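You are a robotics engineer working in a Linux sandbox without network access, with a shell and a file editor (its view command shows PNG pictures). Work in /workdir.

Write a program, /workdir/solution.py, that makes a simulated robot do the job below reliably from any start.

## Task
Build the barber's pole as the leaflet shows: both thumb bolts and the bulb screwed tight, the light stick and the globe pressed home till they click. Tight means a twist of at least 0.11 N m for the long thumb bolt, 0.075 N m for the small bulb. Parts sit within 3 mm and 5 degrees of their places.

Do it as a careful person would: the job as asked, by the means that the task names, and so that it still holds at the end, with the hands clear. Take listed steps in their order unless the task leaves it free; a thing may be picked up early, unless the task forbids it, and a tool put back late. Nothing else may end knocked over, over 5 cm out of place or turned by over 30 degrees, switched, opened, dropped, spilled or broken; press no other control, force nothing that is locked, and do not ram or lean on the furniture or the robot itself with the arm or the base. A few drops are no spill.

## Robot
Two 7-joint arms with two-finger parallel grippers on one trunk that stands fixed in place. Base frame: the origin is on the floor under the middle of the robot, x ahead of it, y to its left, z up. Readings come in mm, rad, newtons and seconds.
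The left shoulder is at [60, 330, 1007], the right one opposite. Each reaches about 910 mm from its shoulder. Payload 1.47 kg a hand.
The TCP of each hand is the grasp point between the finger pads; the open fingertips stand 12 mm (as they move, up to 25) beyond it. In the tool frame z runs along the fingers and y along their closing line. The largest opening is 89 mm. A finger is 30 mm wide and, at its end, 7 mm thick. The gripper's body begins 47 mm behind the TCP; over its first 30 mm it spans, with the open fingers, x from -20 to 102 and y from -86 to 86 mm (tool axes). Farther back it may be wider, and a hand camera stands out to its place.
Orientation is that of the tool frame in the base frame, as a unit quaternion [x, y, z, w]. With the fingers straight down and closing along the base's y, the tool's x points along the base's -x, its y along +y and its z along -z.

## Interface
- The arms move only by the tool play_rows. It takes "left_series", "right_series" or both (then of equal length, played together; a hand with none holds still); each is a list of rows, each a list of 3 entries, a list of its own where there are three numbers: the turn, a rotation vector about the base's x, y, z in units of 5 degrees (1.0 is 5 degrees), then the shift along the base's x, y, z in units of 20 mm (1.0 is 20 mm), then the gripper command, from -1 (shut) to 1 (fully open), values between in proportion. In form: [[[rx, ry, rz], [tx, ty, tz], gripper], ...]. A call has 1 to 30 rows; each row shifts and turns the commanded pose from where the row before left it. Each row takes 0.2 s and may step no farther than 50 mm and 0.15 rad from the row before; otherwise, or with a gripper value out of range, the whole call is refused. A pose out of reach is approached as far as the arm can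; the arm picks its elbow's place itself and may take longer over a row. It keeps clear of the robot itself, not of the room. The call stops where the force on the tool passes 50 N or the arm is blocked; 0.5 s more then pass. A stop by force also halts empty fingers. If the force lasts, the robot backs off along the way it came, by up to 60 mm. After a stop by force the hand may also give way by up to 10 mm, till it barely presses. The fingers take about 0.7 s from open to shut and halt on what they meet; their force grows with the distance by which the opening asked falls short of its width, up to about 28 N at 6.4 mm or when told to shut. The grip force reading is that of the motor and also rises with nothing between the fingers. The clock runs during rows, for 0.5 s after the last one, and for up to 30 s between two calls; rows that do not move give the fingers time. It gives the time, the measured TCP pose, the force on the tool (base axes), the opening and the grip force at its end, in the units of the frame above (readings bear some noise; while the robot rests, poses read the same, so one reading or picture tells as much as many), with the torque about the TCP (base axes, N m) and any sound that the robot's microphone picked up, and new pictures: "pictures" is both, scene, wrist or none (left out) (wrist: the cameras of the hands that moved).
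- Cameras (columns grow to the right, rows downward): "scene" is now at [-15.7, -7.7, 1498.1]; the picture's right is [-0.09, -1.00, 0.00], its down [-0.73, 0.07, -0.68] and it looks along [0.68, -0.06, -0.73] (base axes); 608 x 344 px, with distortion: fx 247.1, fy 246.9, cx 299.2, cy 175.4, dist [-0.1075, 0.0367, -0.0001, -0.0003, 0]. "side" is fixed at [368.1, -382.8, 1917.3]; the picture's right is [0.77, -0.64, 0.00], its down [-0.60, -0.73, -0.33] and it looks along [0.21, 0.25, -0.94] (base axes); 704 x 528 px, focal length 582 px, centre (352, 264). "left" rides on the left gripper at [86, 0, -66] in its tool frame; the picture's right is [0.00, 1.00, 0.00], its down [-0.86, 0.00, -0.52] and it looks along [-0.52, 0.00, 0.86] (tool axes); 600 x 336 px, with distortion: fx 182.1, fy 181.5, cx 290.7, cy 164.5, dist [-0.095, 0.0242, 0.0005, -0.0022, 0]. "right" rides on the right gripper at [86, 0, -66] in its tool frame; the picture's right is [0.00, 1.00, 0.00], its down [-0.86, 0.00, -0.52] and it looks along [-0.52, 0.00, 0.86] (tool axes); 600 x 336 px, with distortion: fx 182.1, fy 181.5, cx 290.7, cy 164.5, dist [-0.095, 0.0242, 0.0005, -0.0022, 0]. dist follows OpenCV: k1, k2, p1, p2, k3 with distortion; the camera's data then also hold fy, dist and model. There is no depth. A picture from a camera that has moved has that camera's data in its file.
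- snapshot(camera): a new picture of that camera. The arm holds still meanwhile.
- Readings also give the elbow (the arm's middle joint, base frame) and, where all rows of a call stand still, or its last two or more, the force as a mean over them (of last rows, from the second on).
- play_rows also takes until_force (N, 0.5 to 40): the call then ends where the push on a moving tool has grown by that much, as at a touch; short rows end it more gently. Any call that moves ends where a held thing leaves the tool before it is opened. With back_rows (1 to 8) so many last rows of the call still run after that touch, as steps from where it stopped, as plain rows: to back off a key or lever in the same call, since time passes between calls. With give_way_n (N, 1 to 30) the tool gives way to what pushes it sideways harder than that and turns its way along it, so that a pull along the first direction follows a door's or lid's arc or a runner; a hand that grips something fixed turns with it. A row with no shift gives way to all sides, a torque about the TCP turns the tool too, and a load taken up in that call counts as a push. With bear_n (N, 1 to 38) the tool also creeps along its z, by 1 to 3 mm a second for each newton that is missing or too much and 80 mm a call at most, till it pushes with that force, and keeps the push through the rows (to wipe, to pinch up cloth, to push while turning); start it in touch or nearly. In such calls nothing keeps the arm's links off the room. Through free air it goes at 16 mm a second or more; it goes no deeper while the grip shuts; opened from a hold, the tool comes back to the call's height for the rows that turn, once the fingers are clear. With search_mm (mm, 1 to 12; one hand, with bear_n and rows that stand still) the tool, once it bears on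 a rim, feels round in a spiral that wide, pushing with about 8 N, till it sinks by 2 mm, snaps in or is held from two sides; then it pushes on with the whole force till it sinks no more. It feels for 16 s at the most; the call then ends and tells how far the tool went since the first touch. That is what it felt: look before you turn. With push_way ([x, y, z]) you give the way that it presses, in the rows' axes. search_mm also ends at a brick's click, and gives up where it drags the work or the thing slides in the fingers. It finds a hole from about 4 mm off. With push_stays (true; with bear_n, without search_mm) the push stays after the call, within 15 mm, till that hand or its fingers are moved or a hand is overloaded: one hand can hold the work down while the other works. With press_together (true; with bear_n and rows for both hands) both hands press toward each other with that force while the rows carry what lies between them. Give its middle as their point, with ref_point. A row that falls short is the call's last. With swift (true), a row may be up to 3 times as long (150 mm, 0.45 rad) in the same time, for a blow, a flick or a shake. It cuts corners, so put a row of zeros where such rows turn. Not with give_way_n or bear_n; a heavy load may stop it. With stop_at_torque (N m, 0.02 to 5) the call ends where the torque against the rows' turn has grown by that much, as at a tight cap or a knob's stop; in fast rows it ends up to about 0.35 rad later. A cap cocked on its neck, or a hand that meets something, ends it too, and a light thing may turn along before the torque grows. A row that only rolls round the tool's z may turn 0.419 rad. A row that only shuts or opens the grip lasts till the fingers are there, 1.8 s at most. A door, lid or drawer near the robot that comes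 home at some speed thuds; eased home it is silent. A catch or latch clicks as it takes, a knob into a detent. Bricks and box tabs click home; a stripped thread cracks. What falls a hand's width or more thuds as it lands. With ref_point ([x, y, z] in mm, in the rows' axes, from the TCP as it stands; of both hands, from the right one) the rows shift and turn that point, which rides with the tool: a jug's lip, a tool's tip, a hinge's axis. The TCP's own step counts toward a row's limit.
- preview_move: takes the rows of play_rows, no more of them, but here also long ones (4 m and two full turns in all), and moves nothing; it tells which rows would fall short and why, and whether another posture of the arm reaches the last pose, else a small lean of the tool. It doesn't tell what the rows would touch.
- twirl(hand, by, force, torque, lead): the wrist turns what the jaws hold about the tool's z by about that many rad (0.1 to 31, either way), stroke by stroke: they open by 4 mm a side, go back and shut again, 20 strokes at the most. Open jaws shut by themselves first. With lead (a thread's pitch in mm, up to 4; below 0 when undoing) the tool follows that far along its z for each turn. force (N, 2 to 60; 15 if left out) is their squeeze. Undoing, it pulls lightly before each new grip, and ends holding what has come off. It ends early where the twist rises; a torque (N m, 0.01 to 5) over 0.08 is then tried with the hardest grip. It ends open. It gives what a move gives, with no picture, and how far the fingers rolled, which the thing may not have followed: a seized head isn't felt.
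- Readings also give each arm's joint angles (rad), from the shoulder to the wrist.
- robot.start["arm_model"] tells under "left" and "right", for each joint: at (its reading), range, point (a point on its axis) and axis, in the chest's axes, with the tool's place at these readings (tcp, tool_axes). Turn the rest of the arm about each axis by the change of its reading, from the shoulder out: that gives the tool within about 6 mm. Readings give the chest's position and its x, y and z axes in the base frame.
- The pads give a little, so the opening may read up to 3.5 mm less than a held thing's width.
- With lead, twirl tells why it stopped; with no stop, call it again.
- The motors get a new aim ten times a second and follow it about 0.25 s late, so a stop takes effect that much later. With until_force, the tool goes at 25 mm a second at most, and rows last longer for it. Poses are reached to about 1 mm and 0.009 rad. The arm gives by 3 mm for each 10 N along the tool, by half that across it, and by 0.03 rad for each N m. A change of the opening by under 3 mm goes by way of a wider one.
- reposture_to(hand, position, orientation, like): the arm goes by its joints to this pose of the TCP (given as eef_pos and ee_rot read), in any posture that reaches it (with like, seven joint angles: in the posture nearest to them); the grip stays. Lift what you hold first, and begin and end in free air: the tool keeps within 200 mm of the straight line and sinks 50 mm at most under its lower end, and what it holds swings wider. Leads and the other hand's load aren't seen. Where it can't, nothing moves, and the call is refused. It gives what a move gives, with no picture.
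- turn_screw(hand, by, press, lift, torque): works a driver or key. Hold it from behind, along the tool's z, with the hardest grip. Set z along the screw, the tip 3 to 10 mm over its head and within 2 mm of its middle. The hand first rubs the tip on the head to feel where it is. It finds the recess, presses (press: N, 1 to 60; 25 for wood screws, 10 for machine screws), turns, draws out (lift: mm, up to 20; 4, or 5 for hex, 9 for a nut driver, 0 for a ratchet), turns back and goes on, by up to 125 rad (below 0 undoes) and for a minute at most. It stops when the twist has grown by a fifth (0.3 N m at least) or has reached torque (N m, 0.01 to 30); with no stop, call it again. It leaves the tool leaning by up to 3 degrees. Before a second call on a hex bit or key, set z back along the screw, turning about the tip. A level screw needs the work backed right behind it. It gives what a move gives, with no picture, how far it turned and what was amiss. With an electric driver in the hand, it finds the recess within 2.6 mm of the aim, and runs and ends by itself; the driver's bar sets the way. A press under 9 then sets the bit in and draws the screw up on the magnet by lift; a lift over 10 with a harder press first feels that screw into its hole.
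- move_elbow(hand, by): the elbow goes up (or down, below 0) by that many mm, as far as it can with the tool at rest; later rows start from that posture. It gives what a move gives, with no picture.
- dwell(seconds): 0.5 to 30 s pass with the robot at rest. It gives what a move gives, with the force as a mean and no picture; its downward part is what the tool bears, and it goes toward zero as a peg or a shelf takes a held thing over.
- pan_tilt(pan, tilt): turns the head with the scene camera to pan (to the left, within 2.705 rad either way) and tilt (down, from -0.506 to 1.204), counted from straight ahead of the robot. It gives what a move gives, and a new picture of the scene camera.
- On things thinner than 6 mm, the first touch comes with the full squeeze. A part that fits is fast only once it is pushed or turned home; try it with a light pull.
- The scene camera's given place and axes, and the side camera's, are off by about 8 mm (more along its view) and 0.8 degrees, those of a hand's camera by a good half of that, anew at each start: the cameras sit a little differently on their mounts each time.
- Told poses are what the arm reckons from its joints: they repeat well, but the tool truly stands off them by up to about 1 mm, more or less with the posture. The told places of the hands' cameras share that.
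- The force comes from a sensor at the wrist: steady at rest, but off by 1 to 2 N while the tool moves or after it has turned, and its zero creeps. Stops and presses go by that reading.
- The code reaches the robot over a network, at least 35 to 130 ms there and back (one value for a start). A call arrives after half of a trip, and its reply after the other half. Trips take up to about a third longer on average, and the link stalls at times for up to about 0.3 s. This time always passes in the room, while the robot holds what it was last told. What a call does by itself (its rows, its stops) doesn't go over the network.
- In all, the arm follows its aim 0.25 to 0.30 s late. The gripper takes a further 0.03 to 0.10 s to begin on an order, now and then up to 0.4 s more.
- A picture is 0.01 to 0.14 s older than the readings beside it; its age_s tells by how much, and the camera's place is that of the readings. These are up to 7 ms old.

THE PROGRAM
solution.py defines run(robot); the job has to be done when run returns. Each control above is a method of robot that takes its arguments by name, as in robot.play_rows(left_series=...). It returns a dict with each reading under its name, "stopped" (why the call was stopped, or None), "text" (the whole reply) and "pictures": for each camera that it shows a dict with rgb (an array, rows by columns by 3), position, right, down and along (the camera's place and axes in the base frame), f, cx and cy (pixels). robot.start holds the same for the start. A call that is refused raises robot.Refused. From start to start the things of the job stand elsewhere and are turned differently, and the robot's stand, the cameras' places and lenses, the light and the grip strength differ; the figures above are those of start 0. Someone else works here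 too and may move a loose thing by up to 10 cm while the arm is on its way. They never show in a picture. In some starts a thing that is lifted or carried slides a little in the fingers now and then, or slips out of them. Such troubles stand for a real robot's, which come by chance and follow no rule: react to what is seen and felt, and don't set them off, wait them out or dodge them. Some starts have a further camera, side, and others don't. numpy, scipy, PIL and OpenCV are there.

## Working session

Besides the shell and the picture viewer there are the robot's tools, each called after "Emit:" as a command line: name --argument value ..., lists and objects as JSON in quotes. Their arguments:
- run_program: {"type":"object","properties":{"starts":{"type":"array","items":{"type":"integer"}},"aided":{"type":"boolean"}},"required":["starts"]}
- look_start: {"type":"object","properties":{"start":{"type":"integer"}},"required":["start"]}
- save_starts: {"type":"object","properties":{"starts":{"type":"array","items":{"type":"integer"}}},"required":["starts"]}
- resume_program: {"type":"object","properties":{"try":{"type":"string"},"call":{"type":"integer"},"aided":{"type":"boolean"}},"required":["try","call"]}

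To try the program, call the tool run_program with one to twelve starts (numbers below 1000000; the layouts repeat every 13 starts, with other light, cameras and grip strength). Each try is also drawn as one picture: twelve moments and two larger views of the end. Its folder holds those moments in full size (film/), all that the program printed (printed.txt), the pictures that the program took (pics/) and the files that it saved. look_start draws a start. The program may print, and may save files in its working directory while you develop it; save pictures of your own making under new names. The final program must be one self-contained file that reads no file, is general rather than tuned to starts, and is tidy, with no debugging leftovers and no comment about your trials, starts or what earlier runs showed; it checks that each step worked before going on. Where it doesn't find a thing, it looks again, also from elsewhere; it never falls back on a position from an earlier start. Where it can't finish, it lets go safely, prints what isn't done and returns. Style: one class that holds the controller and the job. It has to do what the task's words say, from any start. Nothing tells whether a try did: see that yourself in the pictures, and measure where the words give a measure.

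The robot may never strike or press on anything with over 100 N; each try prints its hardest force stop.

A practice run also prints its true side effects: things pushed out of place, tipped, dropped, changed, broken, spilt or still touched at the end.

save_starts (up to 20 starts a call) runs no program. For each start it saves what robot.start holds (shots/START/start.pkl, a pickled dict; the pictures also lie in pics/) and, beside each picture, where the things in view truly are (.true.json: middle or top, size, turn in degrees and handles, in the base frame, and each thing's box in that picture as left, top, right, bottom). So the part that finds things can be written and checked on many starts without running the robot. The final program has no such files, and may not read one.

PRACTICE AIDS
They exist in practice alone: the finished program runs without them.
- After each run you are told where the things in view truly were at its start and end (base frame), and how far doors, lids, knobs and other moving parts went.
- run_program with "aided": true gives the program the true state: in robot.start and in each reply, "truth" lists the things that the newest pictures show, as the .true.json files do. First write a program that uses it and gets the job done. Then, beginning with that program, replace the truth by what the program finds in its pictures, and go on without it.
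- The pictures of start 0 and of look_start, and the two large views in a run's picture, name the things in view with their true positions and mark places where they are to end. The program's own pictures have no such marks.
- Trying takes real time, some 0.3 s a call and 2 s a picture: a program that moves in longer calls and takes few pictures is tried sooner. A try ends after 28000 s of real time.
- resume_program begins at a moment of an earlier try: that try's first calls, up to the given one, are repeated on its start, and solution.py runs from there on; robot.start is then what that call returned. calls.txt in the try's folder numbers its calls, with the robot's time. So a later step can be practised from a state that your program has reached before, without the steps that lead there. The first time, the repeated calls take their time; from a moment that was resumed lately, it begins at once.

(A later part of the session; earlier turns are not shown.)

```bash
cd /workdir; cat m/30_edges.py m/40_survey.py
```

```text
    # ---------------------------------------------------------------- measuring in a picture

    def prepare(self, hand, picture, tool, gap):
        """A picture with its camera, its edges and a mask of what the gripper leaves free."""
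        rgb = picture['rgb'].astype(np.float32)
        image = cv2.GaussianBlur(rgb, (0, 0), 0.7) / float(np.percentile(rgb[:220], 70))
        told = (np.array(picture['position'], float), np.array([picture[k] for k in ('right', 'down', 'along')], float).T)
        view = SimpleNamespace(hand=hand, image=image, grain=grain(image, 3), lens=picture, told=told, tool=tool, gap=gap)
        free = np.zeros(image.shape[:2], np.float32)
        free[3:int(0.86 * len(free)), 3:-3] = 1
        inner, tip = gap / 2, fingertip(gap)
        sections = [(inner, inner + 7, tip, 15), (inner, inner + 13, tip - 36, 15),
                    (inner, inner + 36, tip - 58, 19), (12, 60, -78, 19)]
        for side, k in product((-1, 1), range(3)):
            corners = [(x, side * y, z) for near, far, z, half in sections[k:k + 2]
                       for y in (near, far) for x in (-half, half)]
            pixels = self.project(view, tool[0] + np.array(corners) @ tool[1].T)
            cv2.fillConvexPoly(free, cv2.convexHull(pixels.round().astype(np.int32)), 0)
        view.free = cv2.erode(free, np.ones((7, 7) if self.mount[hand].any() else (25, 25)))
        return view

    def camera(self, view):
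        return shifted(view.told, self.mount[view.hand])

    def project(self, view, points):
        eye, axes = self.camera(view)
        local = (points - eye) @ axes
        x, y = np.clip(np.moveaxis(local[..., :2] / np.maximum(local[..., 2:], 1), -1, 0), -5, 5)
        k1, k2, p1, p2, k3 = view.lens['dist']
        r2 = x * x + y * y
        radial = 1 + r2 * (k1 + r2 * (k2 + r2 * k3))
        u = view.lens['f'] * (x * radial + 2 * p1 * x * y + p2 * (r2 + 2 * x * x)) + view.lens['cx']
        v = view.lens['fy'] * (y * radial + 2 * p2 * x * y + p1 * (r2 + 2 * y * y)) + view.lens['cy']
        return np.stack([u, v], -1)

    def visible(self, view, shape, pose, behind=()):
        """The part of a shape's outline that is in the picture, and what share of the outline that is."""
        place, axes = pose
        points, ways = outline(shape, (self.camera(view)[0] - place) @ axes, behind)
        if not len(points):
            return points, ways, 0.0
        spots = place + points @ axes.T
        y = np.abs((spots - view.tool[0]) @ view.tool[1][:, 1])
        between_fingers = (y < view.gap / 2 + 4) & (norm((spots - view.tool[0])[:, :2]) < 36)
        seen = between_fingers | (sample(view.free, self.project(view, spots)[None])[0] > 0.9)
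        return points[seen], ways[seen], seen.mean()

    def trace(self, view, points, ways):
        """Pixels of edge points, and the picture's unit normals across the edges."""
        pixels = self.project(view, points)
        along = self.project(view, points + 0.5 * ways) - pixels
        return pixels, along[..., ::-1] * (1, -1) / (norm(along)[..., None] + 1e-9)

    def search(self, views, shape, pose, *grids, behind=(), inertia=0.004):
        """Try one grid of steps after the other. Gives the best pose and how well its edges match (1 at best)."""
        for steps in grids:
            place, axes = pose
            turns = (axes @ Rotation.from_rotvec(steps[:, 3:], degrees=True).as_matrix()).transpose(0, 2, 1)
            scores, weight = np.zeros(len(steps)), 0.05
            for view in views:
                points, ways, share = self.visible(view, shape, pose, behind)
                if share:
                    spots = (place + steps[:, :3] @ axes.T)[:, None] + points @ turns
                    pixels, normals = self.trace(view, spots, ways @ turns)
                    scores += share * (sample(view.grain, pixels) * doubled(normals)).sum(2).mean(1)
                    weight += share
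            best = (scores / weight - inertia * norm(steps * (1, 1, 1, 3, 3, 0))).argmax()
            pose = shifted(pose, steps[best])
        return pose, scores[best] / weight

    def edge_marks(self, view, shape, pose, behind=()):
        """For each point of the outline: the nearest edge in the picture, its normal and a weight."""
        points, ways, share = self.visible(view, shape, pose, behind)
        if not share:
            return points, np.zeros((0, 2)), np.zeros((0, 2)), np.zeros(0)
        pixels, normals = self.trace(view, pose[0] + points @ pose[1].T, ways @ pose[1].T)
        across = np.arange(-2.5, 2.6, 0.125)
        path = pixels[:, None] + across[:, None] * normals[:, None]
        slope = norm(sum(side / 2 * sample(view.image, path + side * normals[:, None], cv2.INTER_CUBIC) for side in (-1, 1)))
        slope = cv2.GaussianBlur(slope, (13, 1), 2.5)
        crest = np.zeros(slope.shape, bool)
        crest[:, 2:-2] = (slope[:, 2:-2] >= slope[:, 1:-3]) & (slope[:, 2:-2] >= slope[:, 3:-1])
        best = (crest * slope * np.exp(-0.5 * across ** 2)).argmax(1)
        strength = (crest * slope)[np.arange(len(best)), best]
        return points, pixels + across[best, None] * normals, normals, strength ** 2 / (strength ** 2 + 0.025 ** 2)

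    def misses(self, view, marks, pose):
        """Weighted pixel errors of edge marks, with far ones damped."""
        points, pixels, normals, weights = marks
        miss = ((self.project(view, pose[0] + points @ pose[1].T) - pixels) * normals).sum(1)
        return weights * np.sign(miss) * np.sqrt(np.log1p((miss / 0.5) ** 2))

    def refine(self, views, shape, pose, doubt, behind=()):
        """Fit the pose to the edges; doubt gives its six uncertainties."""
        def errors(step, marks):
            return np.concatenate([step] + [self.misses(v, m, shifted(pose, step * doubt)) for v, m in zip(views, marks)])

        step = np.zeros(6)
        for _ in range(3):
            marks = [self.edge_marks(view, shape, shifted(pose, step * doubt), behind) for view in views]
            step = least_squares(errors, step, args=(marks,), max_nfev=8).x
        return shifted(pose, step * doubt)

    def measure(self, view, name, pose, grids, doubt, behind=()):
        """A part's pose and score after a search and a fit; turns are about its top, which is seen best."""
        top = height_of(name) * np.eye(6)[2]
        shape, behind = shape_of(name, z=-top[2]), displaced(behind, 0, 0, -top[2])
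        pose, score = self.search([view], shape, shifted(pose, top), *grids, behind=behind)
        return shifted(self.refine([view], shape, pose, doubt, behind), -top), score

    def fit_mount(self, hand, views, base, height_doubt):
        """Find how the hand's camera really sits, and where the base is, from several views of the base."""
        shape, doubt = SHAPES['base'], np.array([4, 4, 6, 0.5, 0.5, 0.5])
        marks = []
        for view in views:
            pose, _ = self.search([view], shape, base, grid(x=(18, 1.5), y=(18, 1.5), z=(12, 6)),
                                  grid(x=(2, 1), y=(2, 1), z=(6, 3), c=(4, 2)))
            marks.append(self.edge_marks(view, shape, self.refine([view], shape, pose, (3, 3, 3, 1, 1, 2))))

        def posed(values):
            return shifted(base, np.r_[values[6:9] * (1, 1, height_doubt / 10), 0, 0, values[9]])

        def errors(values):
            self.mount[hand] = values[:6] * doubt
            return np.concatenate([values[:6], values[8:9]] + [self.misses(v, m, posed(values)) for v, m in zip(views, marks)])

        values = least_squares(errors, np.zeros(10)).x
        errors(values)
        marks = [self.edge_marks(view, shape, posed(values)) for view in views]
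        values = least_squares(errors, values).x
        errors(values)
        return posed(values)

    # ---------------------------------------------------------------- finding things on the table

    @staticmethod
    def chart(views, corners):
        """A map of the table that takes in these corners, to be filled from these views."""
        spans = zip(np.min(corners, 0)[:2], np.max(corners, 0)[:2])
        knots = np.dstack(np.meshgrid(*(np.arange(*span, 4 * CELL) for span in spans)))
        return SimpleNamespace(views=views, layers={}, knots=knots, cells=cv2.resize(knots, None, fx=4, fy=4))

    def flatten(self, chart, view, z):
        """A view as if all of it lay at height z, and how much each cell of that counts."""
        points = np.dstack([chart.knots, np.full(chart.knots.shape[:2], z)])
        sight = self.camera(view)[0] - points
        pixels, steep = (cv2.resize(np.float32(table), None, fx=4, fy=4)
                         for table in (self.project(view, points), (sight[..., 2] / norm(sight)).clip(0) ** 4))
        return sample(view.image, pixels), sample(view.free, pixels) * steep

    def layer(self, chart, z):
        """The edges on which the views agree at height z."""
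        if z not in chart.layers:
            total, weight = 0.0, 0.15
            for view in chart.views:
                image, counts = self.flatten(chart, view, z)
                total, weight = total + grain(image) * counts[..., None], weight + counts[..., None]
            chart.layers[z] = np.float32(total / weight)
        return chart.layers[z]

    def tint(self, views, name, pose):
        """How well the colour at this pose suits the thing, from 0 to 1."""
        if name not in TINTS:
            return 1.0
        radius, height, *hue, brightness = TINTS[name]
        circle = np.array([turn(UP, angle) @ X for angle in range(0, 360, 20)])
        spots = pose[0] + (radius * circle + height * UP) @ pose[1].T
        around = pose[0] + (1.7 * max(solid[5] for solid in SHAPES[name]) + 15) * circle
        colours = []
        for view in views:
            inner, outer = self.project(view, np.array([[spots], [around]]))
            if sample(view.free, inner).min() > 0.9:
                colours.append(np.log(sample(view.image, inner)[0].mean(0) + 0.03)
                               - np.log(np.percentile(sample(view.image, outer)[0], 60, axis=0) + 0.03))
        if not colours:
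            return 0.0
        red, green, blue = np.median([colour - colour[1] * np.array([1, 0, 1]) for colour in colours], axis=0)
        off = norm((red, blue) - np.outer(np.linspace(0.6, 1.7, 12), hue)).min() / (0.05 + 0.3 * norm(hue))
        return float(np.exp(-0.5 * (off ** 2 + (max(0, abs(green - brightness) - 0.3) / 0.5) ** 2)))

    def scan(self, chart, name, stances, before=None):
        """Scores and poses of a thing on a chart, best first; what an earlier chart shows too doesn't count."""
        shape = shape_of(name)
        if name == 'rack':
            shape += [solid for part, spot in RACKED.items() if part not in self.fitted for solid in shape_of(part, *spot)]
        best = np.zeros(chart.cells.shape[:2], np.float32)
        which = np.zeros(best.shape, int)
        for number, (height, axes) in enumerate(stances):
            points, ways = (part @ axes.T for part in outline(shape, 5000 * axes[2], pitch=0.0005))
            points, ways = points[abs(ways[:, 2]) < 0.5], ways[abs(ways[:, 2]) < 0.5]
            spots = (points[:, :2] / CELL).round().astype(int)
            reach = np.abs(spots).max()
            levels = self.table + 5 * ((points[:, 2] + height) / 5).round()
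            score = 0.0
            for z in np.unique(levels):
                kernel = np.zeros((2 * reach + 1, 2 * reach + 1, 2), np.float32)
                np.add.at(kernel, tuple(spots[levels == z, ::-1].T + reach), -doubled(ways[levels == z]) / len(points))
                layer = self.layer(chart, z) - (self.layer(before, z) if before else 0)
                score += sum(cv2.filter2D(layer[..., k], -1, kernel[..., k], borderType=cv2.BORDER_CONSTANT) for k in (0, 1))
            which[score > best] = number
            best = np.maximum(best, score)
        for x, y, top, radius in self.obstacles(but=name):
            if not before or top > self.table + 20:
                best[norm(chart.cells - (x, y)) < radius + (-5 if before else 5)] = 0
        found = []
        for _ in range(8):
            cell = np.unravel_index(best.argmax(), best.shape)
            height, axes = stances[which[cell]]
            place = np.r_[chart.cells[cell], self.table + height]
            views = self.nearest_views(chart, place)
            steps = flat_steps(axes, grid(x=(3, 1.5), y=(3, 1.5), c=(3 * (len(stances) > 1), 1)))
            pose, score = self.search(views, shape, (place, axes), steps)
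            if before:
                score -= max(0, self.search(self.nearest_views(before, place), shape, pose, grid())[1])
            found.append((score * (self.tint(views, name, pose) if upright(pose) else 1), pose))
            best[norm(chart.cells - place[:2]) < 25] = 0
        return sorted(found, key=lambda item: -item[0])

    @staticmethod
    def nearest_views(chart, place):
        return sorted(chart.views, key=lambda view: norm(view.told[0] - place))[:6]

    @staticmethod
    def standing(name, yaw):
        """The stances (height of the foot, axes) of an upright thing whose back is roughly toward yaw."""
        yaws = np.arange(-90, 90, 5) if name in ('base', 'rack', 'crown') else [0]
        return [(0.0, turn(UP, yaw + more)) for more in yaws]

    @staticmethod
    def lying(name):
        """The stances of a fallen part."""
        if kind_of(name) not in FALLEN:
            return []
        tilt, height = FALLEN[kind_of(name)]
        yaws = range(0, 180 if kind_of(name) in REVERSIBLE else 360, 3 if height_of(name) > 100 else 8)
        return [(height, turn(UP, yaw) @ turn(Y, tilt)) for yaw in yaws]

    def find_clutter(self, chart):
        """Other coloured things on the table, such as another job's board, count as tall obstacles."""
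        total, weight = 0.0, 0.05
        for view in chart.views:
            image, counts = self.flatten(chart, view, self.table + 10)
            warmth = np.log((image[..., 0] + 0.05) / (image[..., 2] + 0.05))
            if (counts > 0.3).any():
                total, weight = total + counts * (warmth - np.median(warmth[counts > 0.3]) > 0.2), weight + counts
        warm = np.float32(total / weight > 0.3)
        warm[self.in_base_axes(chart.cells)[..., 0] > 90] = 0
        for x, y, _, radius in self.obstacles():
            warm[norm(chart.cells - (x, y)) < radius + 30] = 0
        warm = cv2.dilate(cv2.blur(warm, (41, 41)), np.ones((9, 9))) > 0.55
        self.clutter = [(x, y, self.table + 170, 20) for x, y in chart.cells[::8, ::8][warm[::8, ::8]]]

    def in_base_axes(self, spots):
        place, axes = self.things['base']
        return (spots - place[:2]) @ axes[:2, :2]

    def by_base(self, *offset):
        place, axes = self.things['base']
        return place + axes @ offset

    def find_base(self):
        for rise, yaw in ((0, 0), (80, -35), (80, 35)):
            found = []
            for self.hand in HANDS:
                ahead = self.arms[self.hand].shoulder + (450, 0, 80 + rise)
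                self.rise(self.table + 215)
                self.shift((ahead - self.tool()[0]) * (0.7, 0.3, 0))
                self.rise(self.table + 320)
                self.grip(FULLY_OPEN)
                self.swing_to((ahead, tool_axes(yaw, 25)))
                chart = self.chart([self.look()], self.tool()[0] + [(-300, -500, 0), (450, 500, 0)])
                found.append(self.scan(chart, 'base', self.standing('base', 0))[0])
            score, pose = max(found, key=lambda item: item[0])
            if score > 0.21:
                self.things['base'] = pose
                views = self.look_from(pose[0] + (-80, 0, 370)) + self.look_from(pose[0] + (0, 0, 370))
                chart = self.chart(views, [pose[0] - 120, pose[0] + 120])
                score, self.things['base'] = self.scan(chart, 'base', self.standing('base', 0))[0] if views else (0, pose)
                if score > 0.15:
                    return
        raise RuntimeError('the base is not to be seen')

    def survey(self, height=360, ahead=0):
        """A chart of the table around the base."""
        spots = [(0, -330), (-130, -280), (-10, -150), (-130, -80), (-130, 80), (-10, 150), (-130, 280), (0, 380)]
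        eyes = [self.by_base(x + ahead, y, height) for x, y in spots]
        eyes.sort(key=lambda eye: self.nearest_hand(eye) != self.hand)
        views = [view for eye in eyes for view in self.look_from(eye)]
        return self.chart(views, [self.by_base(x, y, 0) for x in (-230, 300) for y in (-560, 660)])

    def map_rack(self, pose):
        self.things['rack'] = pose
        for name in RACKED.keys() - self.fitted.keys():
            self.things[name] = chain(pose, (np.array(RACKED[name]), np.eye(3)))

    def find_everything(self):
        """Find the base, learn from it how the cameras sit, and map the parts."""
        self.find_base()
        hands = [hand for hand in HANDS if self.distance(hand, self.things['base'][0]) < 820]
        views = {}
        for hand in sorted(hands, key=lambda hand: hand != self.hand):
            views[hand] = [view for roll in (-70, 0, 70)
                           for view in self.look_from(self.by_base(-20, 0, 320), hand, roll=roll, lean=22)]
            views[hand] += self.look_from(self.by_base(0, 0, 330), hand, lean=50)
            self.things['base'] = self.fit_mount(hand, views[hand], self.things['base'], 1.0)
        for height, ahead in ((360, 0), (420, 50), (340, -40)):
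            chart = self.survey(height, ahead)
            self.first_chart = self.first_chart or chart
            for name in [name for name in TINTS if name not in self.things]:
                score, pose = self.scan(chart, name, self.standing(name, heading(self.things['base'][1][:, 0])))[0]
                if score > 0.28:
                    self.things[name] = pose
                if name == 'rack':
                    self.find_clutter(chart)
            if len(self.things) == len(TINTS):
                break
        else:
            raise RuntimeError('not to be seen: ' + ', '.join(name for name in TINTS if name not in self.things))
        self.map_rack(self.things['rack'])
        for hand in sorted(hands, key=lambda hand: hand != self.hand):
            for yaw, lean in ((-45, 31), (45, 31), (0, 31), (0, 55)):
                views[hand] += (self.look_from(self.by_base(0, 0, 210), hand, yaw, lean=lean)
                                or self.look_from(self.by_base(0, 0, 260), hand, yaw, lean=lean))
            self.things['base'] = self.fit_mount(hand, views[hand], self.things['base'], 5.0)
        self.table = self.things['base'][0][2]
```

```bash
cd /workdir; cat dev.py; cat ll.sh lg.sh ed.py; ls runs/024_start43 | head -20; wc -l runs/024_start43/log.txt
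```

```text
import pickle,time,traceback
np.set_printoptions(precision=1,suppress=True,linewidth=200)
NAMES={'base':'pole base','ring':'drive ring','stick':'light stick','drum':'striped drum','bush':'top bush','tube':'clear tube','collar':'brass collar','pillar':'hollow pillar','crown':'pole crown','bolt':'long thumb bolt','bulb':'small bulb','globe':'white globe','plate':'name plate'}
WATCH=False; DROPS=False
class Dev(PoleBuilder):
    def __init__(s,robot):
        s.f=open('log.txt','w'); s.rec=[]; s.n=0; s.notes=[]; s.truth=[]; s.last={}; s.states={}; s.cur=''; s.pecks={}; s.shelf=(999,0)
        super().__init__(robot)
    def log(s,*a): print(f"[{s.n} {s.now['t']:.0f}]",*a,file=s.f,flush=True)
    def tr(s,name,p):
        T=[t for t in s.truth if t['name']==NAMES.get(name.split()[0])]
        if not T: return ''
        t=min(T,key=lambda t:norm(np.array(t['centre'][:2])-p[:2]))
        return f"T{np.r_[t['centre'][:2],t['foot_top_z'][0]]-p} y{t['yaw']+90:.0f} t{t['tilt']}" if t['tilt']<20 else f"C{t['centre']} y{t['yaw']:.0f} t{t['tilt']}"
    def watch(s,o):
        if 'truth' not in o: return
        s.truth=o['truth']
        for t in s.truth:
            if t['name'] in('hollow pillar','long thumb bolt') or t['name'] not in NAMES.values(): continue
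            c=np.array(t['centre']); l=s.last.get(t['name']); s.last[t['name']]=c
            if l is not None and norm(c-l)>2.5 and not (s.held and NAMES[s.held.name.split()[0]]==t['name']): s.log('  MOVED',t['name'],l,c,'tilt',t['tilt'],'tcp',s.tool()[0])
    def call(s,control,**k):
        s.n+=1; held=s.held
        try: super().call(control,**k)
        except s.robot.Refused as e: s.log('REFUSED',control,e); raise
        finally:
            o=s.now; h=s.hand; s.watch(o)
            if 'base' in s.things:
                e=relative(s.things['base'],(np.array(o['right_elbow']),np.eye(3)))[0]; s.shelf=min(s.shelf,(int(norm(np.maximum(e-(-527,-466,390),0))),s.n))
            if o.get('heard'): s.log('  HEARD',o['heard'])
            if 'until_force' in k: s.pecks[s.cur]=s.pecks.get(s.cur,0)+1
            s.log('   .',h[0],control[:4],{a:b for a,b in k.items() if a in('until_force','give_way_n')} or '',s.tool()[0],'F',np.array(o[h+'_force']),'Tz',o[h+'_torque'][2],'gap',s.gap(),o[h+'_finger_force'],'j3',o[h+'_joint angles'][2],f"foot {relative(s.things['base'],s.load())[0]} {s.tr(s.held.name,s.load()[0])}" if s.held else '',('STOP '+o['stopped'][:30 if 'until_force' in k else 150]) if o['stopped'] else '')
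    def look(s):
        s.n+=1; o=s.robot.snapshot(camera=s.hand); s.watch(o); p=o['pictures'][s.hand]
        if WATCH:
            if not s.rec: s.robot.pan_tilt(pan=-2.1,tilt=0.7)
            q=s.robot.snapshot(camera='scene'); g=cv2.blur(q['pictures']['scene']['rgb'][185:290,225:420].astype('f4'),(5,5)); g/=g.mean(); s.g0=getattr(s,'g0',g); s.log('WATCH',round(float(abs(g-s.g0).mean()),2))
        s.rec.append(dict(label=f'{s.n} {s.cur}',hand=s.hand,pose=s.tool(),gap=s.gap(),pic=p,truth=s.truth,mount=s.mount[s.hand].copy(),notes=[]))
        return s.prepare(s.hand,p,s.tool(),s.gap())
    def note(s,tag,name,score,pose,shape=None,behind=()):
        s.log(tag,name,f'dz {pose[0][2]-s.seat(name)[0][2]:.1f}' if tag=='seat' else '',f'{score:.2f}',pose[0],'tilt',np.degrees(pose[1][:2,2]),f'yaw {heading(pose[1][:,0]):.1f}',s.tr(name,pose[0]))
        if tag=='examine': s.log('    mid',pose[0]+height_of(name)/2*pose[1][:,2],f'az {heading(pose[1][:,2]):.0f} tilt {np.degrees(np.arccos(pose[1][2,2])):.1f}')
        s.rec[-1]['notes'].append((tag,name,score,pose,shape or shape_of(name),behind))
    def scan(s,chart,name,*a):
        t=time.time(); R=super().scan(chart,name,*a); r=R[0]; s.log('scan',name,f'{r[0]:.2f}',r[1][0],r[1][1][:,2],f'yaw {heading(r[1][1][:,0]):.0f}',s.tr(name,r[1][0]),f'2nd {R[1][0]:.2f} {time.time()-t:.1f}s'); return R
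    def fit_mount(s,h,V,*a):
        r=super().fit_mount(h,V,*a); s.log('mount',h,len(V),s.mount[h],r[0],f'{heading(r[1][:,0]):.1f}'); return r
    def save(s,key):
        s.states[key]=(s.n,pickle.dumps({k:getattr(s,k) for k in('mount','jaws','hand','table','things','clutter','fitted','tightened')}))
    def plan(s,name):
        s.cur=name; s.save(name); t=time.time(); r=super().plan(name); s.log('PLAN',name,r.hand,f'lean {np.degrees(np.arccos(-r.put[1][2,2])):.0f}',f"take {heading((s.things[name][1]@r.take[1])[:,2]):.0f} put {heading(r.put[1][:,2]):.0f} {time.time()-t:.1f}s clutter {len(s.clutter)}"); return r
    def carry(s,goal):
        n=s.held.name; s.rng=getattr(s,'rng',None) or np.random.default_rng(int(abs(s.mount['right'][0])*1e4)); s.dr=getattr(s,'dr',[])
        if DROPS and n not in s.dr and s.rng.random()<DROPS:
            s.dr.append(n); high=s.headroom(s.tool()[0],goal[0])+max(norm(s.held.pose[0]),25)+35; u=s.rng.random()*1.6
            s.rise(s.tool()[0][2]+min(u,1)*(high-s.tool()[0][2])); w=(goal[0]-s.tool()[0])*(1,1,0)*(u>1); k=int(max(u-1,0)*norm(w)/30); w=w/(norm(w)+1e-6)*30
            rows=[s.row(w)]*k; s.jaws[s.hand]=STEPS[n].width+3; s.things[n]=s.held.stand; s.held=None; s.play(rows+[s.row(w)]*2); s.log('DROP',n,round(u,2))
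            raise LookupError('d '+n)
        super().carry(goal)
    def screw(s,name):
        s.cur='screw '+name; s.save(s.cur); s.log('SCREW',name); super().screw(name)
def run(robot):
    b=Dev(robot)
    try: b.build(); print('done',{k:v for k,v in b.pecks.items() if v>8})
    except Exception as e: traceback.print_exc(file=b.f); print('FAILED',b.cur,repr(e)[:150])
    b.log('shelf',b.shelf); b.f.close(); pickle.dump(b.rec,open('rec.pkl','wb')); pickle.dump(b.states,open('states.pkl','wb'))
#!/bin/bash
# ll.sh RUN START from to : compact log lines
awk -v a=$3 -v b=$4 '{n=substr($1,2)+0} n>=a&&n<=b' runs/$1*_start$2/log.txt | sed -E "s/ +/ /g; s/\[ /[/g; s/ \]/]/g; s/ j3 [-0-9.]+//; s/ Tz [-0-9.]+//; s/'until_force': /u/; s/'give_way_n': /g/; s/^\[([0-9]+) [0-9]+\]/\1/; s/ \. ([lr]) play/ \1/; s/\.([] ])/\1/g; s/ y-?[0-9]+ t/ t/; s/STOP the tool touched.*/STOP/" | cut -c1-${5:-150}
#!/bin/bash
# lg.sh RUN : main lines
grep -v '   \. ' runs/$1*/log.txt | cut -c1-170
def sub(f,*pairs):
    s=open(f).read()
    for a,b in pairs:
        assert a in s,a
        s=s.replace(a,b)
    open(f,'w').write(s)
def between(f,a,b,new):
    s=open(f).read(); i=s.index(a); j=s.index(b,i+1) if b else len(s)
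    open(f,'w').write(s[:i]+new+s[j:])
calls.txt
film
film.png
log.txt
pics
printed.txt
rec.pkl
solution.py
states.pkl
674 runs/024_start43/log.txt
```

```bash
cd /workdir; grep -n -E "PLAN|shelf|STOP [^t]|REFUSED|MOVED" runs/024_start43/log.txt | cut -c1-250; grep WATCH runs/024_start43/log.txt | awk '{printf "%s%s ", $1, ":"$4}'
```

```text
77:[62 118] PLAN ring right lean 30 take 15 put 20 1.4s clutter 80
105:[83 155]    . r play {'until_force': 3} [ 535.7 -451.7  817.8] F [-0.5  0.2 -0.3] Tz 0.0 gap 31.5 27.6 j3 0.223 foot [ 0.3  0.1 42.6] T[-0.8 -0.2  1. ] y-69 t0 STOP stopped in row 7 (right hand):
115:[90 163] PLAN stick right lean 10 take -131 put 30 1.7s clutter 80
143:[111 193]    . r play {'until_force': 3} [ 537.2 -452.2  921.5] F [-0.1 -0.3 -0.2] Tz 0.01 gap 14.1 27.5 j3 0.003 foot [-0.9 -0.5 64.6] T[ 2.  -1.1 -7.1] y92 t0 STOP stopped in row 2 (right hand):
146:[114 196]    . r play {'until_force': 3} [ 538.6 -452.9  922.2] F [-0.1  0.   0. ] Tz -0.01 gap 14.1 27.5 j3 0.003 foot [ 0.6 -0.  65.3] T[ 1.6 -0.4 -6.8] y92 t0 STOP stopped in row 3 (right hand):
150:[117 199]    . r play {'until_force': 3} [ 535.9 -452.1  907.7] F [ 0.  -0.9 -0.8] Tz 0.02 gap 14.1 28.2 j3 0.002 foot [-1.6 -1.4 50.8] T[ 1.1  0.1 -7.3] y92 t0 STOP stopped in row 7 (right hand):
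160:[124 207] PLAN drum right lean 30 take 5 put 30 1.5s clutter 80
189:[146 242]    . r play {'until_force': 3} [ 536.6 -451.4  898.4] F [ 0.3 -0.5  0. ] Tz 0.03 gap 38.0 27.9 j3 -0.012 foot [-0.3  0.5 47.7] T[-1.4 -0.3  0.8] y168 t0 STOP stopped in row 7 (right hand):
199:[153 251] PLAN bush right lean 10 take 5 put 30 1.1s clutter 80
227:[174 280]    . r play {'until_force': 3} [ 539.  -451.6  941.6] F [-0.1 -0.5  0.2] Tz 0.01 gap 37.2 27.7 j3 -0.023 foot [ -0.    0.5 168.5] T[-1.5 -0.8  0. ] y147 t0 STOP stopped in row 4 (right hand):
230:[177 283]    . r play {'until_force': 3} [ 539.9 -452.5  941.5] F [0.4 0.2 0.2] Tz -0.01 gap 37.2 28.0 j3 -0.023 foot [  1.2   0.5 168.4] T[-1.4  0.1 -0.9] y148 t2 STOP stopped in row 3 (right hand):
233:[180 286]    . r play {'until_force': 3} [ 537.9 -452.2  933.3] F [ 0.4  0.1 -0.2] Tz -0.01 gap 36.8 27.4 j3 -0.024 foot [ -0.4  -0.7 160.2] T[-1.4 -0.2  0.3] y148 t1 STOP stopped in row 5 (right hand):
243:[187 293] PLAN tube right lean 30 take 15 put 30 1.9s clutter 80
271:[208 329]    . r play {'until_force': 3} [ 536.1 -451.2  919. ] F [ 0.8 -0.7  0.9] Tz 0.01 gap 49.1 27.1 j3 -0.014 foot [-0.3 -0.8 39.2] T[-1.5 -0.2 -2.7] y-72 t1 STOP stopped in row 11 (right hand)
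274:[211 332]    . r play {'until_force': 3} [ 537.3 -451.7  919. ] F [-0.1 -0.1  0.2] Tz 0.02 gap 49.1 27.3 j3 -0.016 foot [ 1.  -0.4 39.2] T[-1.7  0.4 -2.7] y-72 t0 STOP stopped in row 3 (right hand):
277:[214 334]    . r play {'until_force': 3} [ 536.3 -451.2  918.8] F [ 0.4 -0.3  0. ] Tz 0.01 gap 49.1 28.0 j3 -0.014 foot [ 0.1 -0.6 39. ] T[-1.9 -0.1 -2.5] y-72 t0 STOP stopped in row 3 (right hand):
280:[217 337]    . r play {'until_force': 3} [ 536.6 -450.6  919. ] F [ 0.2 -0.5  0.1] Tz 0.01 gap 49.1 27.8 j3 -0.012 foot [-0.1  0.  39.2] T[-2.2  0.3 -2.7] y-72 t0 STOP stopped in row 3 (right hand):
283:[220 340]    . r play {'until_force': 3} [ 534.9 -451.8  919.1] F [0.9 0.4 0.8] Tz -0.03 gap 49.1 27.9 j3 -0.019 foot [ 0.1 -1.2 39.4] T[-2.5  0.3 -2.8] y-72 t1 STOP stopped in row 2 (right hand):
286:[223 344]    . r play {'until_force': 3} [ 536.3 -449.8  919. ] F [ 0.  -0.6  0.3] Tz 0.0 gap 49.1 27.8 j3 -0.007 foot [-0.3 -0.3 39.2] T[-1.8  0.4 -2.7] y-72 t1 STOP stopped in row 3 (right hand):
289:[226 347]    . r play {'until_force': 3} [ 536.4 -451.8  918.8] F [-0.2  0.2  0.4] Tz -0.03 gap 49.1 27.6 j3 -0.023 foot [-0.3 -0.6 39. ] T[-1.6 -0.4 -2.5] y-72 t0 STOP stopped in row 3 (right hand):
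292:[229 350]    . r play {'until_force': 3} [ 536.7 -451.6  918.8] F [ 0.6 -0.2 -0.3] Tz -0.02 gap 49.1 26.8 j3 -0.021 foot [-0.1 -0.4 39. ] T[-1.9 -0.3 -2.5] y-72 t0 STOP stopped in row 3 (right hand):
385:[308 484] PLAN tube right lean 30 take -16 put 30 1.6s clutter 80
413:[329 520]    . r play {'until_force': 3} [ 538.1 -451.7  918.7] F [-0.3 -0.2  0.1] Tz 0.01 gap 48.7 27.1 j3 -0.03 foot [-0.3 -1.  36.6] T[-0.8  0.2 -0.1] y-71 t0 STOP stopped in row 11 (right hand)
423:[336 527] PLAN collar right lean 55 take 25 put 30 1.5s clutter 80
440:[349 545] REFUSED reposture_to it found no way there; nothing moved
454:[359 563]   MOVED brass collar [ 537. -452.  815.] [ 537. -452.  785.] tilt 0 tcp [ 534.4 -451.4  835.2]
464:[365 571] PLAN pillar 1 right lean 15 take -61 put 90 1.7s clutter 80
483:[380 593]    . r play  [ 535.9 -458.8 1015.8] F [ 0.4 -0.3 -0.8] Tz 0.02 gap 13.7 28.4 j3 0.01 foot [  7.5  -3.  134.4] T[-3.5 -0.1 45.1] y60 t2 STOP stopped in row 5 (right hand): the force on the tool passed its limit at 50 N (the readings are 
488:[382 595]    . r play {'until_force': 5} [ 539.4 -456.5 1013. ] F [0.1 0.  0.2] Tz 0.01 gap 13.7 28.1 j3 0.014 foot [  6.    5.8 128.3] T[-7.4 -4.6 48.2] y60 t3 STOP stopped in row 1 (right hand):
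489:[383 596]    . r play {'until_force': 3} [ 539.2 -456.8 1013.1] F [-0.2 -0.1  0.1] Tz -0.01 gap 13.7 28.4 j3 0.012 foot [  5.4   5.4 128.4] T[-6.7 -4.7 48.1] y60 t3 STOP stopped in row 1 (right hand):
492:[386 599]    . r play {'until_force': 3} [ 540.6 -456.5 1013.2] F [-0.4  0.1  0.6] Tz -0.01 gap 13.7 28.1 j3 0.012 foot [  6.2   6.6 128.5] T[-6.1 -5.  48. ] y60 t3 STOP stopped in row 3 (right hand):
495:[389 601]    . r play {'until_force': 3} [ 538.8 -457.8 1013.3] F [-0.2  0.1  0.6] Tz -0.01 gap 13.7 27.8 j3 0.009 foot [  5.8   4.4 128.6] T[-6.3 -4.7 47.9] y60 t3 STOP stopped in row 3 (right hand):
498:[392 604]    . r play {'until_force': 3} [ 538.9 -455.6 1013.1] F [0.1 0.  0. ] Tz 0.02 gap 13.7 28.2 j3 0.01 foot [  4.3   6.1 128.4] T[-6.4 -4.9 48.1] y60 t3 STOP stopped in row 3 (right hand):
501:[395 607]    . r play {'until_force': 3} [ 539.9 -458.1 1013.2] F [-0.2  0.1  0.7] Tz -0.01 gap 13.7 28.3 j3 0.007 foot [  6.8   5.  128.5] T[-6.4 -4.4 48. ] y60 t3 STOP stopped in row 3 (right hand):
504:[398 610]    . r play {'until_force': 3} [ 538.4 -456.1 1013. ] F [-0.2  0.1  0. ] Tz -0.01 gap 13.7 28.5 j3 0.007 foot [  4.3   5.4 128.3] T[-6.9 -4.4 48.2] y60 t3 STOP stopped in row 3 (right hand):
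507:[401 612]    . r play {'until_force': 3} [ 540.2 -457.5 1013. ] F [-0.2  0.1  0.3] Tz 0.0 gap 13.7 27.8 j3 0.005 foot [  6.6   5.6 128.3] T[-6.7 -5.  48.2] y60 t3 STOP stopped in row 3 (right hand):
510:[404 615]    . r play {'until_force': 3} [ 541.  -455.6 1013.3] F [0.  0.1 0.7] Tz 0.0 gap 13.7 27.9 j3 0.007 foot [  5.8   7.5 128.6] T[-6.5 -4.9 47.9] y60 t3 STOP stopped in row 3 (right hand):
513:[407 618]    . r play {'until_force': 3} [ 539.1 -454.6 1013. ] F [-0.3 -0.1  0.7] Tz -0.01 gap 13.7 28.1 j3 0.007 foot [  3.8   6.9 128.3] T[-6.6 -4.9 48.2] y60 t3 STOP stopped in row 3 (right hand):
516:[410 621]    . r play {'until_force': 3} [ 538.8 -455.1 1013.1] F [ 0.2 -0.1  0.7] Tz 0.0 gap 13.7 27.9 j3 0.005 foot [  3.9   6.3 128.4] T[-6.3 -4.4 48.1] y60 t3 STOP stopped in row 3 (right hand):
519:[413 624]    . r play {'until_force': 3} [ 537.6 -455.9 1013.2] F [-0.3  0.1  0.8] Tz -0.01 gap 13.7 27.7 j3 0.002 foot [  3.6   4.9 128.5] T[-6.1 -4.6 48. ] y60 t3 STOP stopped in row 3 (right hand):
522:[416 626]    . r play {'until_force': 3} [ 537.1 -456.7 1013.1] F [0.  0.1 0.2] Tz 0.0 gap 13.7 27.9 j3 0.0 foot [  3.8   4.  128.4] T[-6.6 -4.8 48.1] y60 t3 STOP stopped in row 3 (right hand):
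525:[419 629]    . r play {'until_force': 3} [ 537.6 -458.3 1013.1] F [ 0.2 -0.4  0.5] Tz 0.03 gap 13.7 27.8 j3 -0.002 foot [  5.3   3.2 128.4] T[-6.1 -5.2 48.1] y60 t3 STOP stopped in row 3 (right hand):
528:[422 632]    . r play {'until_force': 3} [ 539.3 -459.3 1013.3] F [ 0.  -0.5  0.5] Tz 0.02 gap 13.7 28.1 j3 -0.003 foot [  7.2   3.7 128.6] T[-6.8 -5.2 47.9] y60 t3 STOP stopped in row 3 (right hand):
531:[425 634]    . r play {'until_force': 3} [ 540.4 -459.  1013.3] F [-0.7  0.2  0.4] Tz -0.02 gap 13.7 28.0 j3 -0.003 foot [  7.8   4.7 128.6] T[-5.9 -4.5 47.9] y60 t3 STOP stopped in row 3 (right hand):
534:[428 637]    . r play {'until_force': 3} [ 541.1 -457.9 1013.3] F [-0.3  0.2  0.2] Tz -0.01 gap 13.7 27.8 j3 -0.003 foot [  7.5   6.  128.6] T[-6.6 -4.6 47.9] y60 t3 STOP stopped in row 3 (right hand):
537:[431 640]    . r play {'until_force': 3} [ 541.5 -456.4 1013.2] F [-0.2 -0.1  0.6] Tz 0.01 gap 13.7 28.1 j3 -0.003 foot [  6.7   7.3 128.5] T[-7.  -5.1 48. ] y60 t3 STOP stopped in row 3 (right hand):
540:[434 643]    . r play {'until_force': 3} [ 539.2 -456.4 1013.2] F [-0.1 -0.1  0.4] Tz 0.01 gap 13.7 27.8 j3 -0.005 foot [  5.1   5.7 128.5] T[-6.7 -5.1 48. ] y60 t3 STOP stopped in row 3 (right hand):
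542:[435 644]    . r play  [ 538.6 -463.2 1010.3] F [-1.1 -0.1  3.4] Tz 0.0 gap 13.7 28.1 j3 -0.023 foot [  9.7   3.9 125.8] T[-8.7 -6.6 50.7] y60 t2 STOP stopped in row 2 (right hand): the force on the tool passed its limit at 60 N (the readings are
547:[437 645]    . r play {'until_force': 5} [ 539.8 -463.9 1010.3] F [0.1 0.4 1.9] Tz 0.0 gap 13.7 27.6 j3 -0.023 foot [ 10.9   6.1 124.6] T[-11.   -7.5  51.9] y60 t2 STOP stopped in row 1 (right hand):
548:[438 646]    . r play {'until_force': 3} [ 539.2 -464.  1010.3] F [0.7 0.  1.7] Tz 0.01 gap 13.7 27.9 j3 -0.024 foot [ 10.7   5.3 124.6] T[-10.3  -7.   51.9] y60 t2 STOP stopped in row 1 (right hand):
551:[441 649]    . r play {'until_force': 3} [ 540.4 -463.3 1010.4] F [ 0.3 -0.2  0.2] Tz 0.03 gap 13.7 27.8 j3 -0.024 foot [ 10.8   6.7 124.7] T[-10.4  -6.9  51.8] y60 t2 STOP stopped in row 3 (right hand):
554:[444 652]    . r play {'until_force': 3} [ 538.5 -465.1 1010.3] F [ 0.1 -0.3  0.2] Tz 0.01 gap 13.7 28.4 j3 -0.028 foot [ 10.9   4.  124.6] T[-10.6  -6.9  51.9] y60 t2 STOP stopped in row 3 (right hand):
557:[447 655]    . r play {'until_force': 3} [ 539.2 -463.2 1010.2] F [ 0.3 -0.6  0.4] Tz 0.02 gap 13.7 27.9 j3 -0.026 foot [ 10.1   5.8 124.5] T[-10.3  -6.8  52. ] y60 t2 STOP stopped in row 3 (right hand):
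560:[450 657]    . r play {'until_force': 3} [ 540.1 -465.6 1010.3] F [ 0.  -0.2  0.5] Tz 0.0 gap 13.7 27.4 j3 -0.03 foot [ 12.4   4.8 124.6] T[-11.2  -6.4  51.9] y60 t2 STOP stopped in row 3 (right hand):
563:[453 660]    . r play {'until_force': 3} [ 539.1 -463.7 1010.4] F [-0.5  0.4  0.6] Tz -0.02 gap 13.7 28.2 j3 -0.03 foot [ 10.1   5.5 124.7] T[-11.1  -6.5  51.8] y60 t2 STOP stopped in row 3 (right hand):
566:[456 663]    . r play {'until_force': 3} [ 541.1 -465.1 1010.5] F [-0.2  0.4  0.8] Tz 0.0 gap 13.7 27.7 j3 -0.031 foot [ 12.5   5.9 124.8] T[-11.1  -7.1  51.7] y60 t2 STOP stopped in row 3 (right hand):
569:[459 666]    . r play {'until_force': 3} [ 540.6 -462.5 1010.3] F [ 0.3 -0.7  0.4] Tz 0.01 gap 13.7 27.7 j3 -0.03 foot [ 10.6   7.3 124.6] T[-10.7  -6.5  51.9] y60 t2 STOP stopped in row 3 (right hand):
572:[462 668]    . r play {'until_force': 3} [ 540.3 -461.9 1010.4] F [-0.6  0.2  0.2] Tz -0.02 gap 13.7 27.6 j3 -0.03 foot [  9.7   7.7 124.7] T[-10.3  -7.3  51.8] y60 t2 STOP stopped in row 3 (right hand):
575:[465 671]    . r play {'until_force': 3} [ 538.6 -462.4 1010.5] F [-0.2  0.1  0.6] Tz -0.01 gap 13.7 27.4 j3 -0.031 foot [  8.9   6.1 124.8] T[-10.6  -6.8  51.7] y60 t2 STOP stopped in row 3 (right hand):
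578:[468 674]    . r play {'until_force': 3} [ 537.1 -462.9 1010.5] F [0.1 0.3 0.3] Tz -0.01 gap 13.7 27.6 j3 -0.033 foot [  8.1   4.7 124.8] T[-10.1  -7.3  51.7] y60 t2 STOP stopped in row 3 (right hand):
581:[471 677]    . r play {'until_force': 3} [ 537.1 -465.1 1010.4] F [-0.3  0.2  0.6] Tz 0.0 gap 13.7 27.5 j3 -0.037 foot [  9.7   3.1 124.7] T[-10.1  -7.1  51.8] y60 t2 STOP stopped in row 3 (right hand):
584:[474 679]    . r play {'until_force': 3} [ 538.6 -465.9 1010.4] F [0.  0.  0.2] Tz 0.0 gap 13.7 28.0 j3 -0.038 foot [ 11.3   3.6 124.7] T[-10.6  -6.3  51.8] y60 t2 STOP stopped in row 3 (right hand):
587:[477 682]    . r play {'until_force': 3} [ 539.6 -467.6 1010.4] F [-0.3 -0.1  0. ] Tz 0.01 gap 13.7 27.4 j3 -0.04 foot [ 13.2   3.1 124.7] T[-10.6  -6.6  51.8] y60 t2 STOP stopped in row 3 (right hand):
590:[480 685]    . r play {'until_force': 3} [ 540.  -466.8 1010.4] F [ 0.  -0.1  0.6] Tz 0.01 gap 13.7 27.7 j3 -0.04 foot [ 12.9   3.9 124.7] T[-10.   -6.4  51.8] y60 t2 STOP stopped in row 3 (right hand):
593:[483 688]    . r play {'until_force': 3} [ 541.7 -465.6 1010.6] F [-0.5 -0.3  0.6] Tz 0.0 gap 13.7 28.2 j3 -0.04 foot [ 13.3   6.  124.9] T[-10.7  -6.6  51.6] y60 t2 STOP stopped in row 3 (right hand):
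596:[486 690]    . r play {'until_force': 3} [ 541.7 -464.1 1010.3] F [-0.5 -0.1  0.1] Tz 0.0 gap 13.7 28.2 j3 -0.038 foot [ 12.3   7.1 124.6] T[-10.7  -7.1  51.9] y60 t2 STOP stopped in row 3 (right hand):
599:[489 693]    . r play {'until_force': 3} [ 539.4 -464.1 1010.3] F [0.  0.5 0. ] Tz -0.02 gap 13.7 27.9 j3 -0.04 foot [ 10.6   5.5 124.6] T[-10.4  -7.1  51.9] y60 t2 STOP stopped in row 3 (right hand):
601:[490 694]    . r play  [ 539.2 -466.2 1010.3] F [-0.9  1.4  2.6] Tz -0.02 gap 13.7 27.7 j3 -0.045 foot [ 13.7   4.  124.6] T[-11.5  -6.   51.9] y60 t2 STOP stopped in row 2 (right hand): the force on the tool passed its limit at 55 N (the reading
606:[492 696]    . r play {'until_force': 5} [ 539.4 -466.5 1010.2] F [ 0.  -0.3  2. ] Tz 0.02 gap 13.7 28.2 j3 -0.045 foot [ 14.8   4.4 127.5] T[-11.9  -5.3  49. ] y60 t3 STOP stopped in row 1 (right hand):
607:[493 697]    . r play {'until_force': 3} [ 539.4 -466.8 1010. ] F [-0.1  0.3  1. ] Tz -0.01 gap 13.7 28.0 j3 -0.047 foot [ 15.    4.2 127.3] T[-11.9  -6.   49.2] y60 t2 STOP stopped in row 1 (right hand):
610:[496 700]    . r play {'until_force': 3} [ 540.  -465.8 1010.3] F [-0.1  0.   0.2] Tz 0.01 gap 13.7 28.5 j3 -0.047 foot [ 14.7   5.1 127.6] T[-11.2  -5.9  48.9] y60 t3 STOP stopped in row 3 (right hand):
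613:[499 702]    . r play {'until_force': 3} [ 538.6 -467.7 1010.2] F [-0.1  0.1  0.4] Tz -0.01 gap 13.7 27.3 j3 -0.049 foot [ 15.    2.8 127.5] T[-11.8  -5.   49. ] y60 t3 STOP stopped in row 3 (right hand):
616:[502 705]    . r play {'until_force': 3} [ 538.8 -466.2 1010.1] F [-0.1  0.3  0.2] Tz 0.0 gap 13.7 28.0 j3 -0.049 foot [ 14.2   4.2 127.4] T[-11.3  -5.6  49.1] y60 t3 STOP stopped in row 3 (right hand):
619:[505 708]    . r play {'until_force': 3} [ 540.2 -468.2 1010.2] F [-0.4  0.1  0.8] Tz 0.0 gap 13.7 27.8 j3 -0.051 foot [ 16.5   3.5 127.5] T[-11.4  -5.5  49. ] y60 t3 STOP stopped in row 3 (right hand):
622:[508 710]    . r play {'until_force': 3} [ 538.6 -466.5 1010.1] F [-0.2  0.5  0.5] Tz -0.01 gap 13.7 28.2 j3 -0.051 foot [ 14.2   3.6 127.4] T[-11.8  -5.2  49.1] y60 t3 STOP stopped in row 3 (right hand):
625:[511 713]    . r play {'until_force': 3} [ 540.7 -466.7 1010.3] F [ 0.   0.4 -0.1] Tz 0.0 gap 13.7 28.3 j3 -0.051 foot [ 15.8   5.  127.6] T[-10.9  -6.   48.9] y60 t3 STOP stopped in row 3 (right hand):
628:[514 716]    . r play {'until_force': 3} [ 540.3 -465.1 1010.3] F [-0.7 -0.1  0.4] Tz 0.0 gap 13.7 27.3 j3 -0.051 foot [ 14.4   5.8 127.6] T[-11.5  -5.6  48.9] y60 t3 STOP stopped in row 3 (right hand):
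631:[517 719]    . r play {'until_force': 3} [ 539.5 -465.1 1010.3] F [-0.2  0.1  0.3] Tz 0.0 gap 13.7 27.9 j3 -0.051 foot [ 13.8   5.2 127.6] T[-11.7  -5.6  48.9] y60 t3 STOP stopped in row 3 (right hand):
634:[520 721]    . r play {'until_force': 3} [ 539.  -464.6 1010.4] F [-0.1  0.1  0.3] Tz 0.0 gap 13.7 27.5 j3 -0.052 foot [ 13.1   5.2 127.7] T[-11.2  -5.1  48.8] y60 t3 STOP stopped in row 3 (right hand):
637:[523 724]    . r play {'until_force': 3} [ 537.5 -466.4 1010.1] F [ 0.2 -0.1 -0.3] Tz 0.02 gap 13.7 27.6 j3 -0.056 foot [ 13.3   2.9 127.4] T[-11.7  -5.3  49.1] y60 t3 STOP stopped in row 3 (right hand):
640:[526 727]    . r play {'until_force': 3} [ 537.4 -467.3 1010.5] F [-0.4  0.5  0.3] Tz -0.02 gap 13.7 28.2 j3 -0.058 foot [ 13.9   2.2 127.8] T[-11.6  -5.4  48.7] y60 t3 STOP stopped in row 3 (right hand):
643:[529 730]    . r play {'until_force': 3} [ 537.6 -468.6 1010.3] F [ 0.  -0.1 -0.1] Tz 0.01 gap 13.7 28.2 j3 -0.059 foot [ 14.9   1.4 127.6] T[-10.8  -5.1  48.9] y60 t3 STOP stopped in row 3 (right hand):
646:[532 732]    . r play {'until_force': 3} [ 539.4 -468.7 1010.2] F [0.  0.  0.4] Tz 0.0 gap 13.7 27.8 j3 -0.059 foot [ 16.3   2.6 127.5] T[-11.6  -5.   49. ] y60 t3 STOP stopped in row 3 (right hand):
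649:[535 735]    . r play {'until_force': 3} [ 541.1 -469.  1010.1] F [0.2 0.  0.4] Tz 0.03 gap 13.7 27.7 j3 -0.059 foot [ 17.7   3.6 127.4] T[-11.3  -5.7  49.1] y60 t3 STOP stopped in row 3 (right hand):
652:[538 738]    . r play {'until_force': 3} [ 541.8 -468.2 1010.3] F [0.1 0.5 0.3] Tz 0.01 gap 13.7 27.8 j3 -0.059 foot [ 17.6   4.7 127.6] T[-12.   -5.5  48.9] y60 t3 STOP stopped in row 3 (right hand):
655:[541 740]    . r play {'until_force': 3} [ 542.4 -465.9 1010.2] F [0.2 0.  0.4] Tz 0.02 gap 13.7 27.7 j3 -0.058 foot [ 16.4   6.7 127.5] T[-11.6  -5.8  49. ] y60 t3 STOP stopped in row 3 (right hand):
658:[544 743]    . r play {'until_force': 3} [ 539.2 -467.1 1010.2] F [ 0.1 -0.2  0.3] Tz 0.02 gap 13.7 28.1 j3 -0.061 foot [ 15.    3.6 127.5] T[-11.4  -5.6  49. ] y60 t3 STOP stopped in row 3 (right hand):
660:[545 744]    . r play  [ 539.7 -467.9 1009.9] F [-1.2  0.5  2.5] Tz 0.01 gap 13.7 28.3 j3 -0.066 foot [ 16.6   4.1 127.3] T[-11.9  -5.8  49.2] y60 t3 STOP stopped in row 2 (right hand): the force on the tool passed its limit at 56 N (the readings
674:[545 744] shelf (153, 254)
[4:0.0 [8:0.04 [10:0.08 [12:0.05 [15:0.05 [19:0.05 [23:0.05 [27:0.05 [30:0.09 [32:0.08 [34:0.1 [36:0.05 [39:0.06 [42:0.07 [46:0.07 [50:0.07 [54:0.07 [58:0.07 [62:0.08 [67:0.07 [71:0.07 [73:0.07 [78:0.06 [90:0.06 [95:0.09 [99:0.08 [101:0.08 [106:0.05 [124:0.06 [129:0.07 [133:0.07 [135:0.07 [140:0.06 [153:0.06 [158:0.08 [162:0.07 [164:0.07 [169:0.05 [187:0.07 [192:0.07 [195:0.07 [197:0.07 [202:0.06 [236:0.07 [240:0.04 [244:0.06 [248:0.05 [251:0.09 [253:0.09 [255:0.1 [257:0.05 [260:0.06 [264:0.07 [268:0.07 [271:0.07 [273:0.1 [275:0.07 [277:0.09 [279:0.05 [281:0.06 [283:0.07 [285:0.08 [288:0.09 [292:0.1 [296:0.09 [300:0.08 [304:0.09 [308:0.09 [313:0.05 [316:0.06 [318:0.06 [323:0.06 [336:0.07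 [341:0.08 [344:0.08 [346:0.08 [352:0.07 [365:0.06 [370:0.09 [374:0.07 [376:0.07 [381:0.06 [436:0.07 [491:0.06 
```

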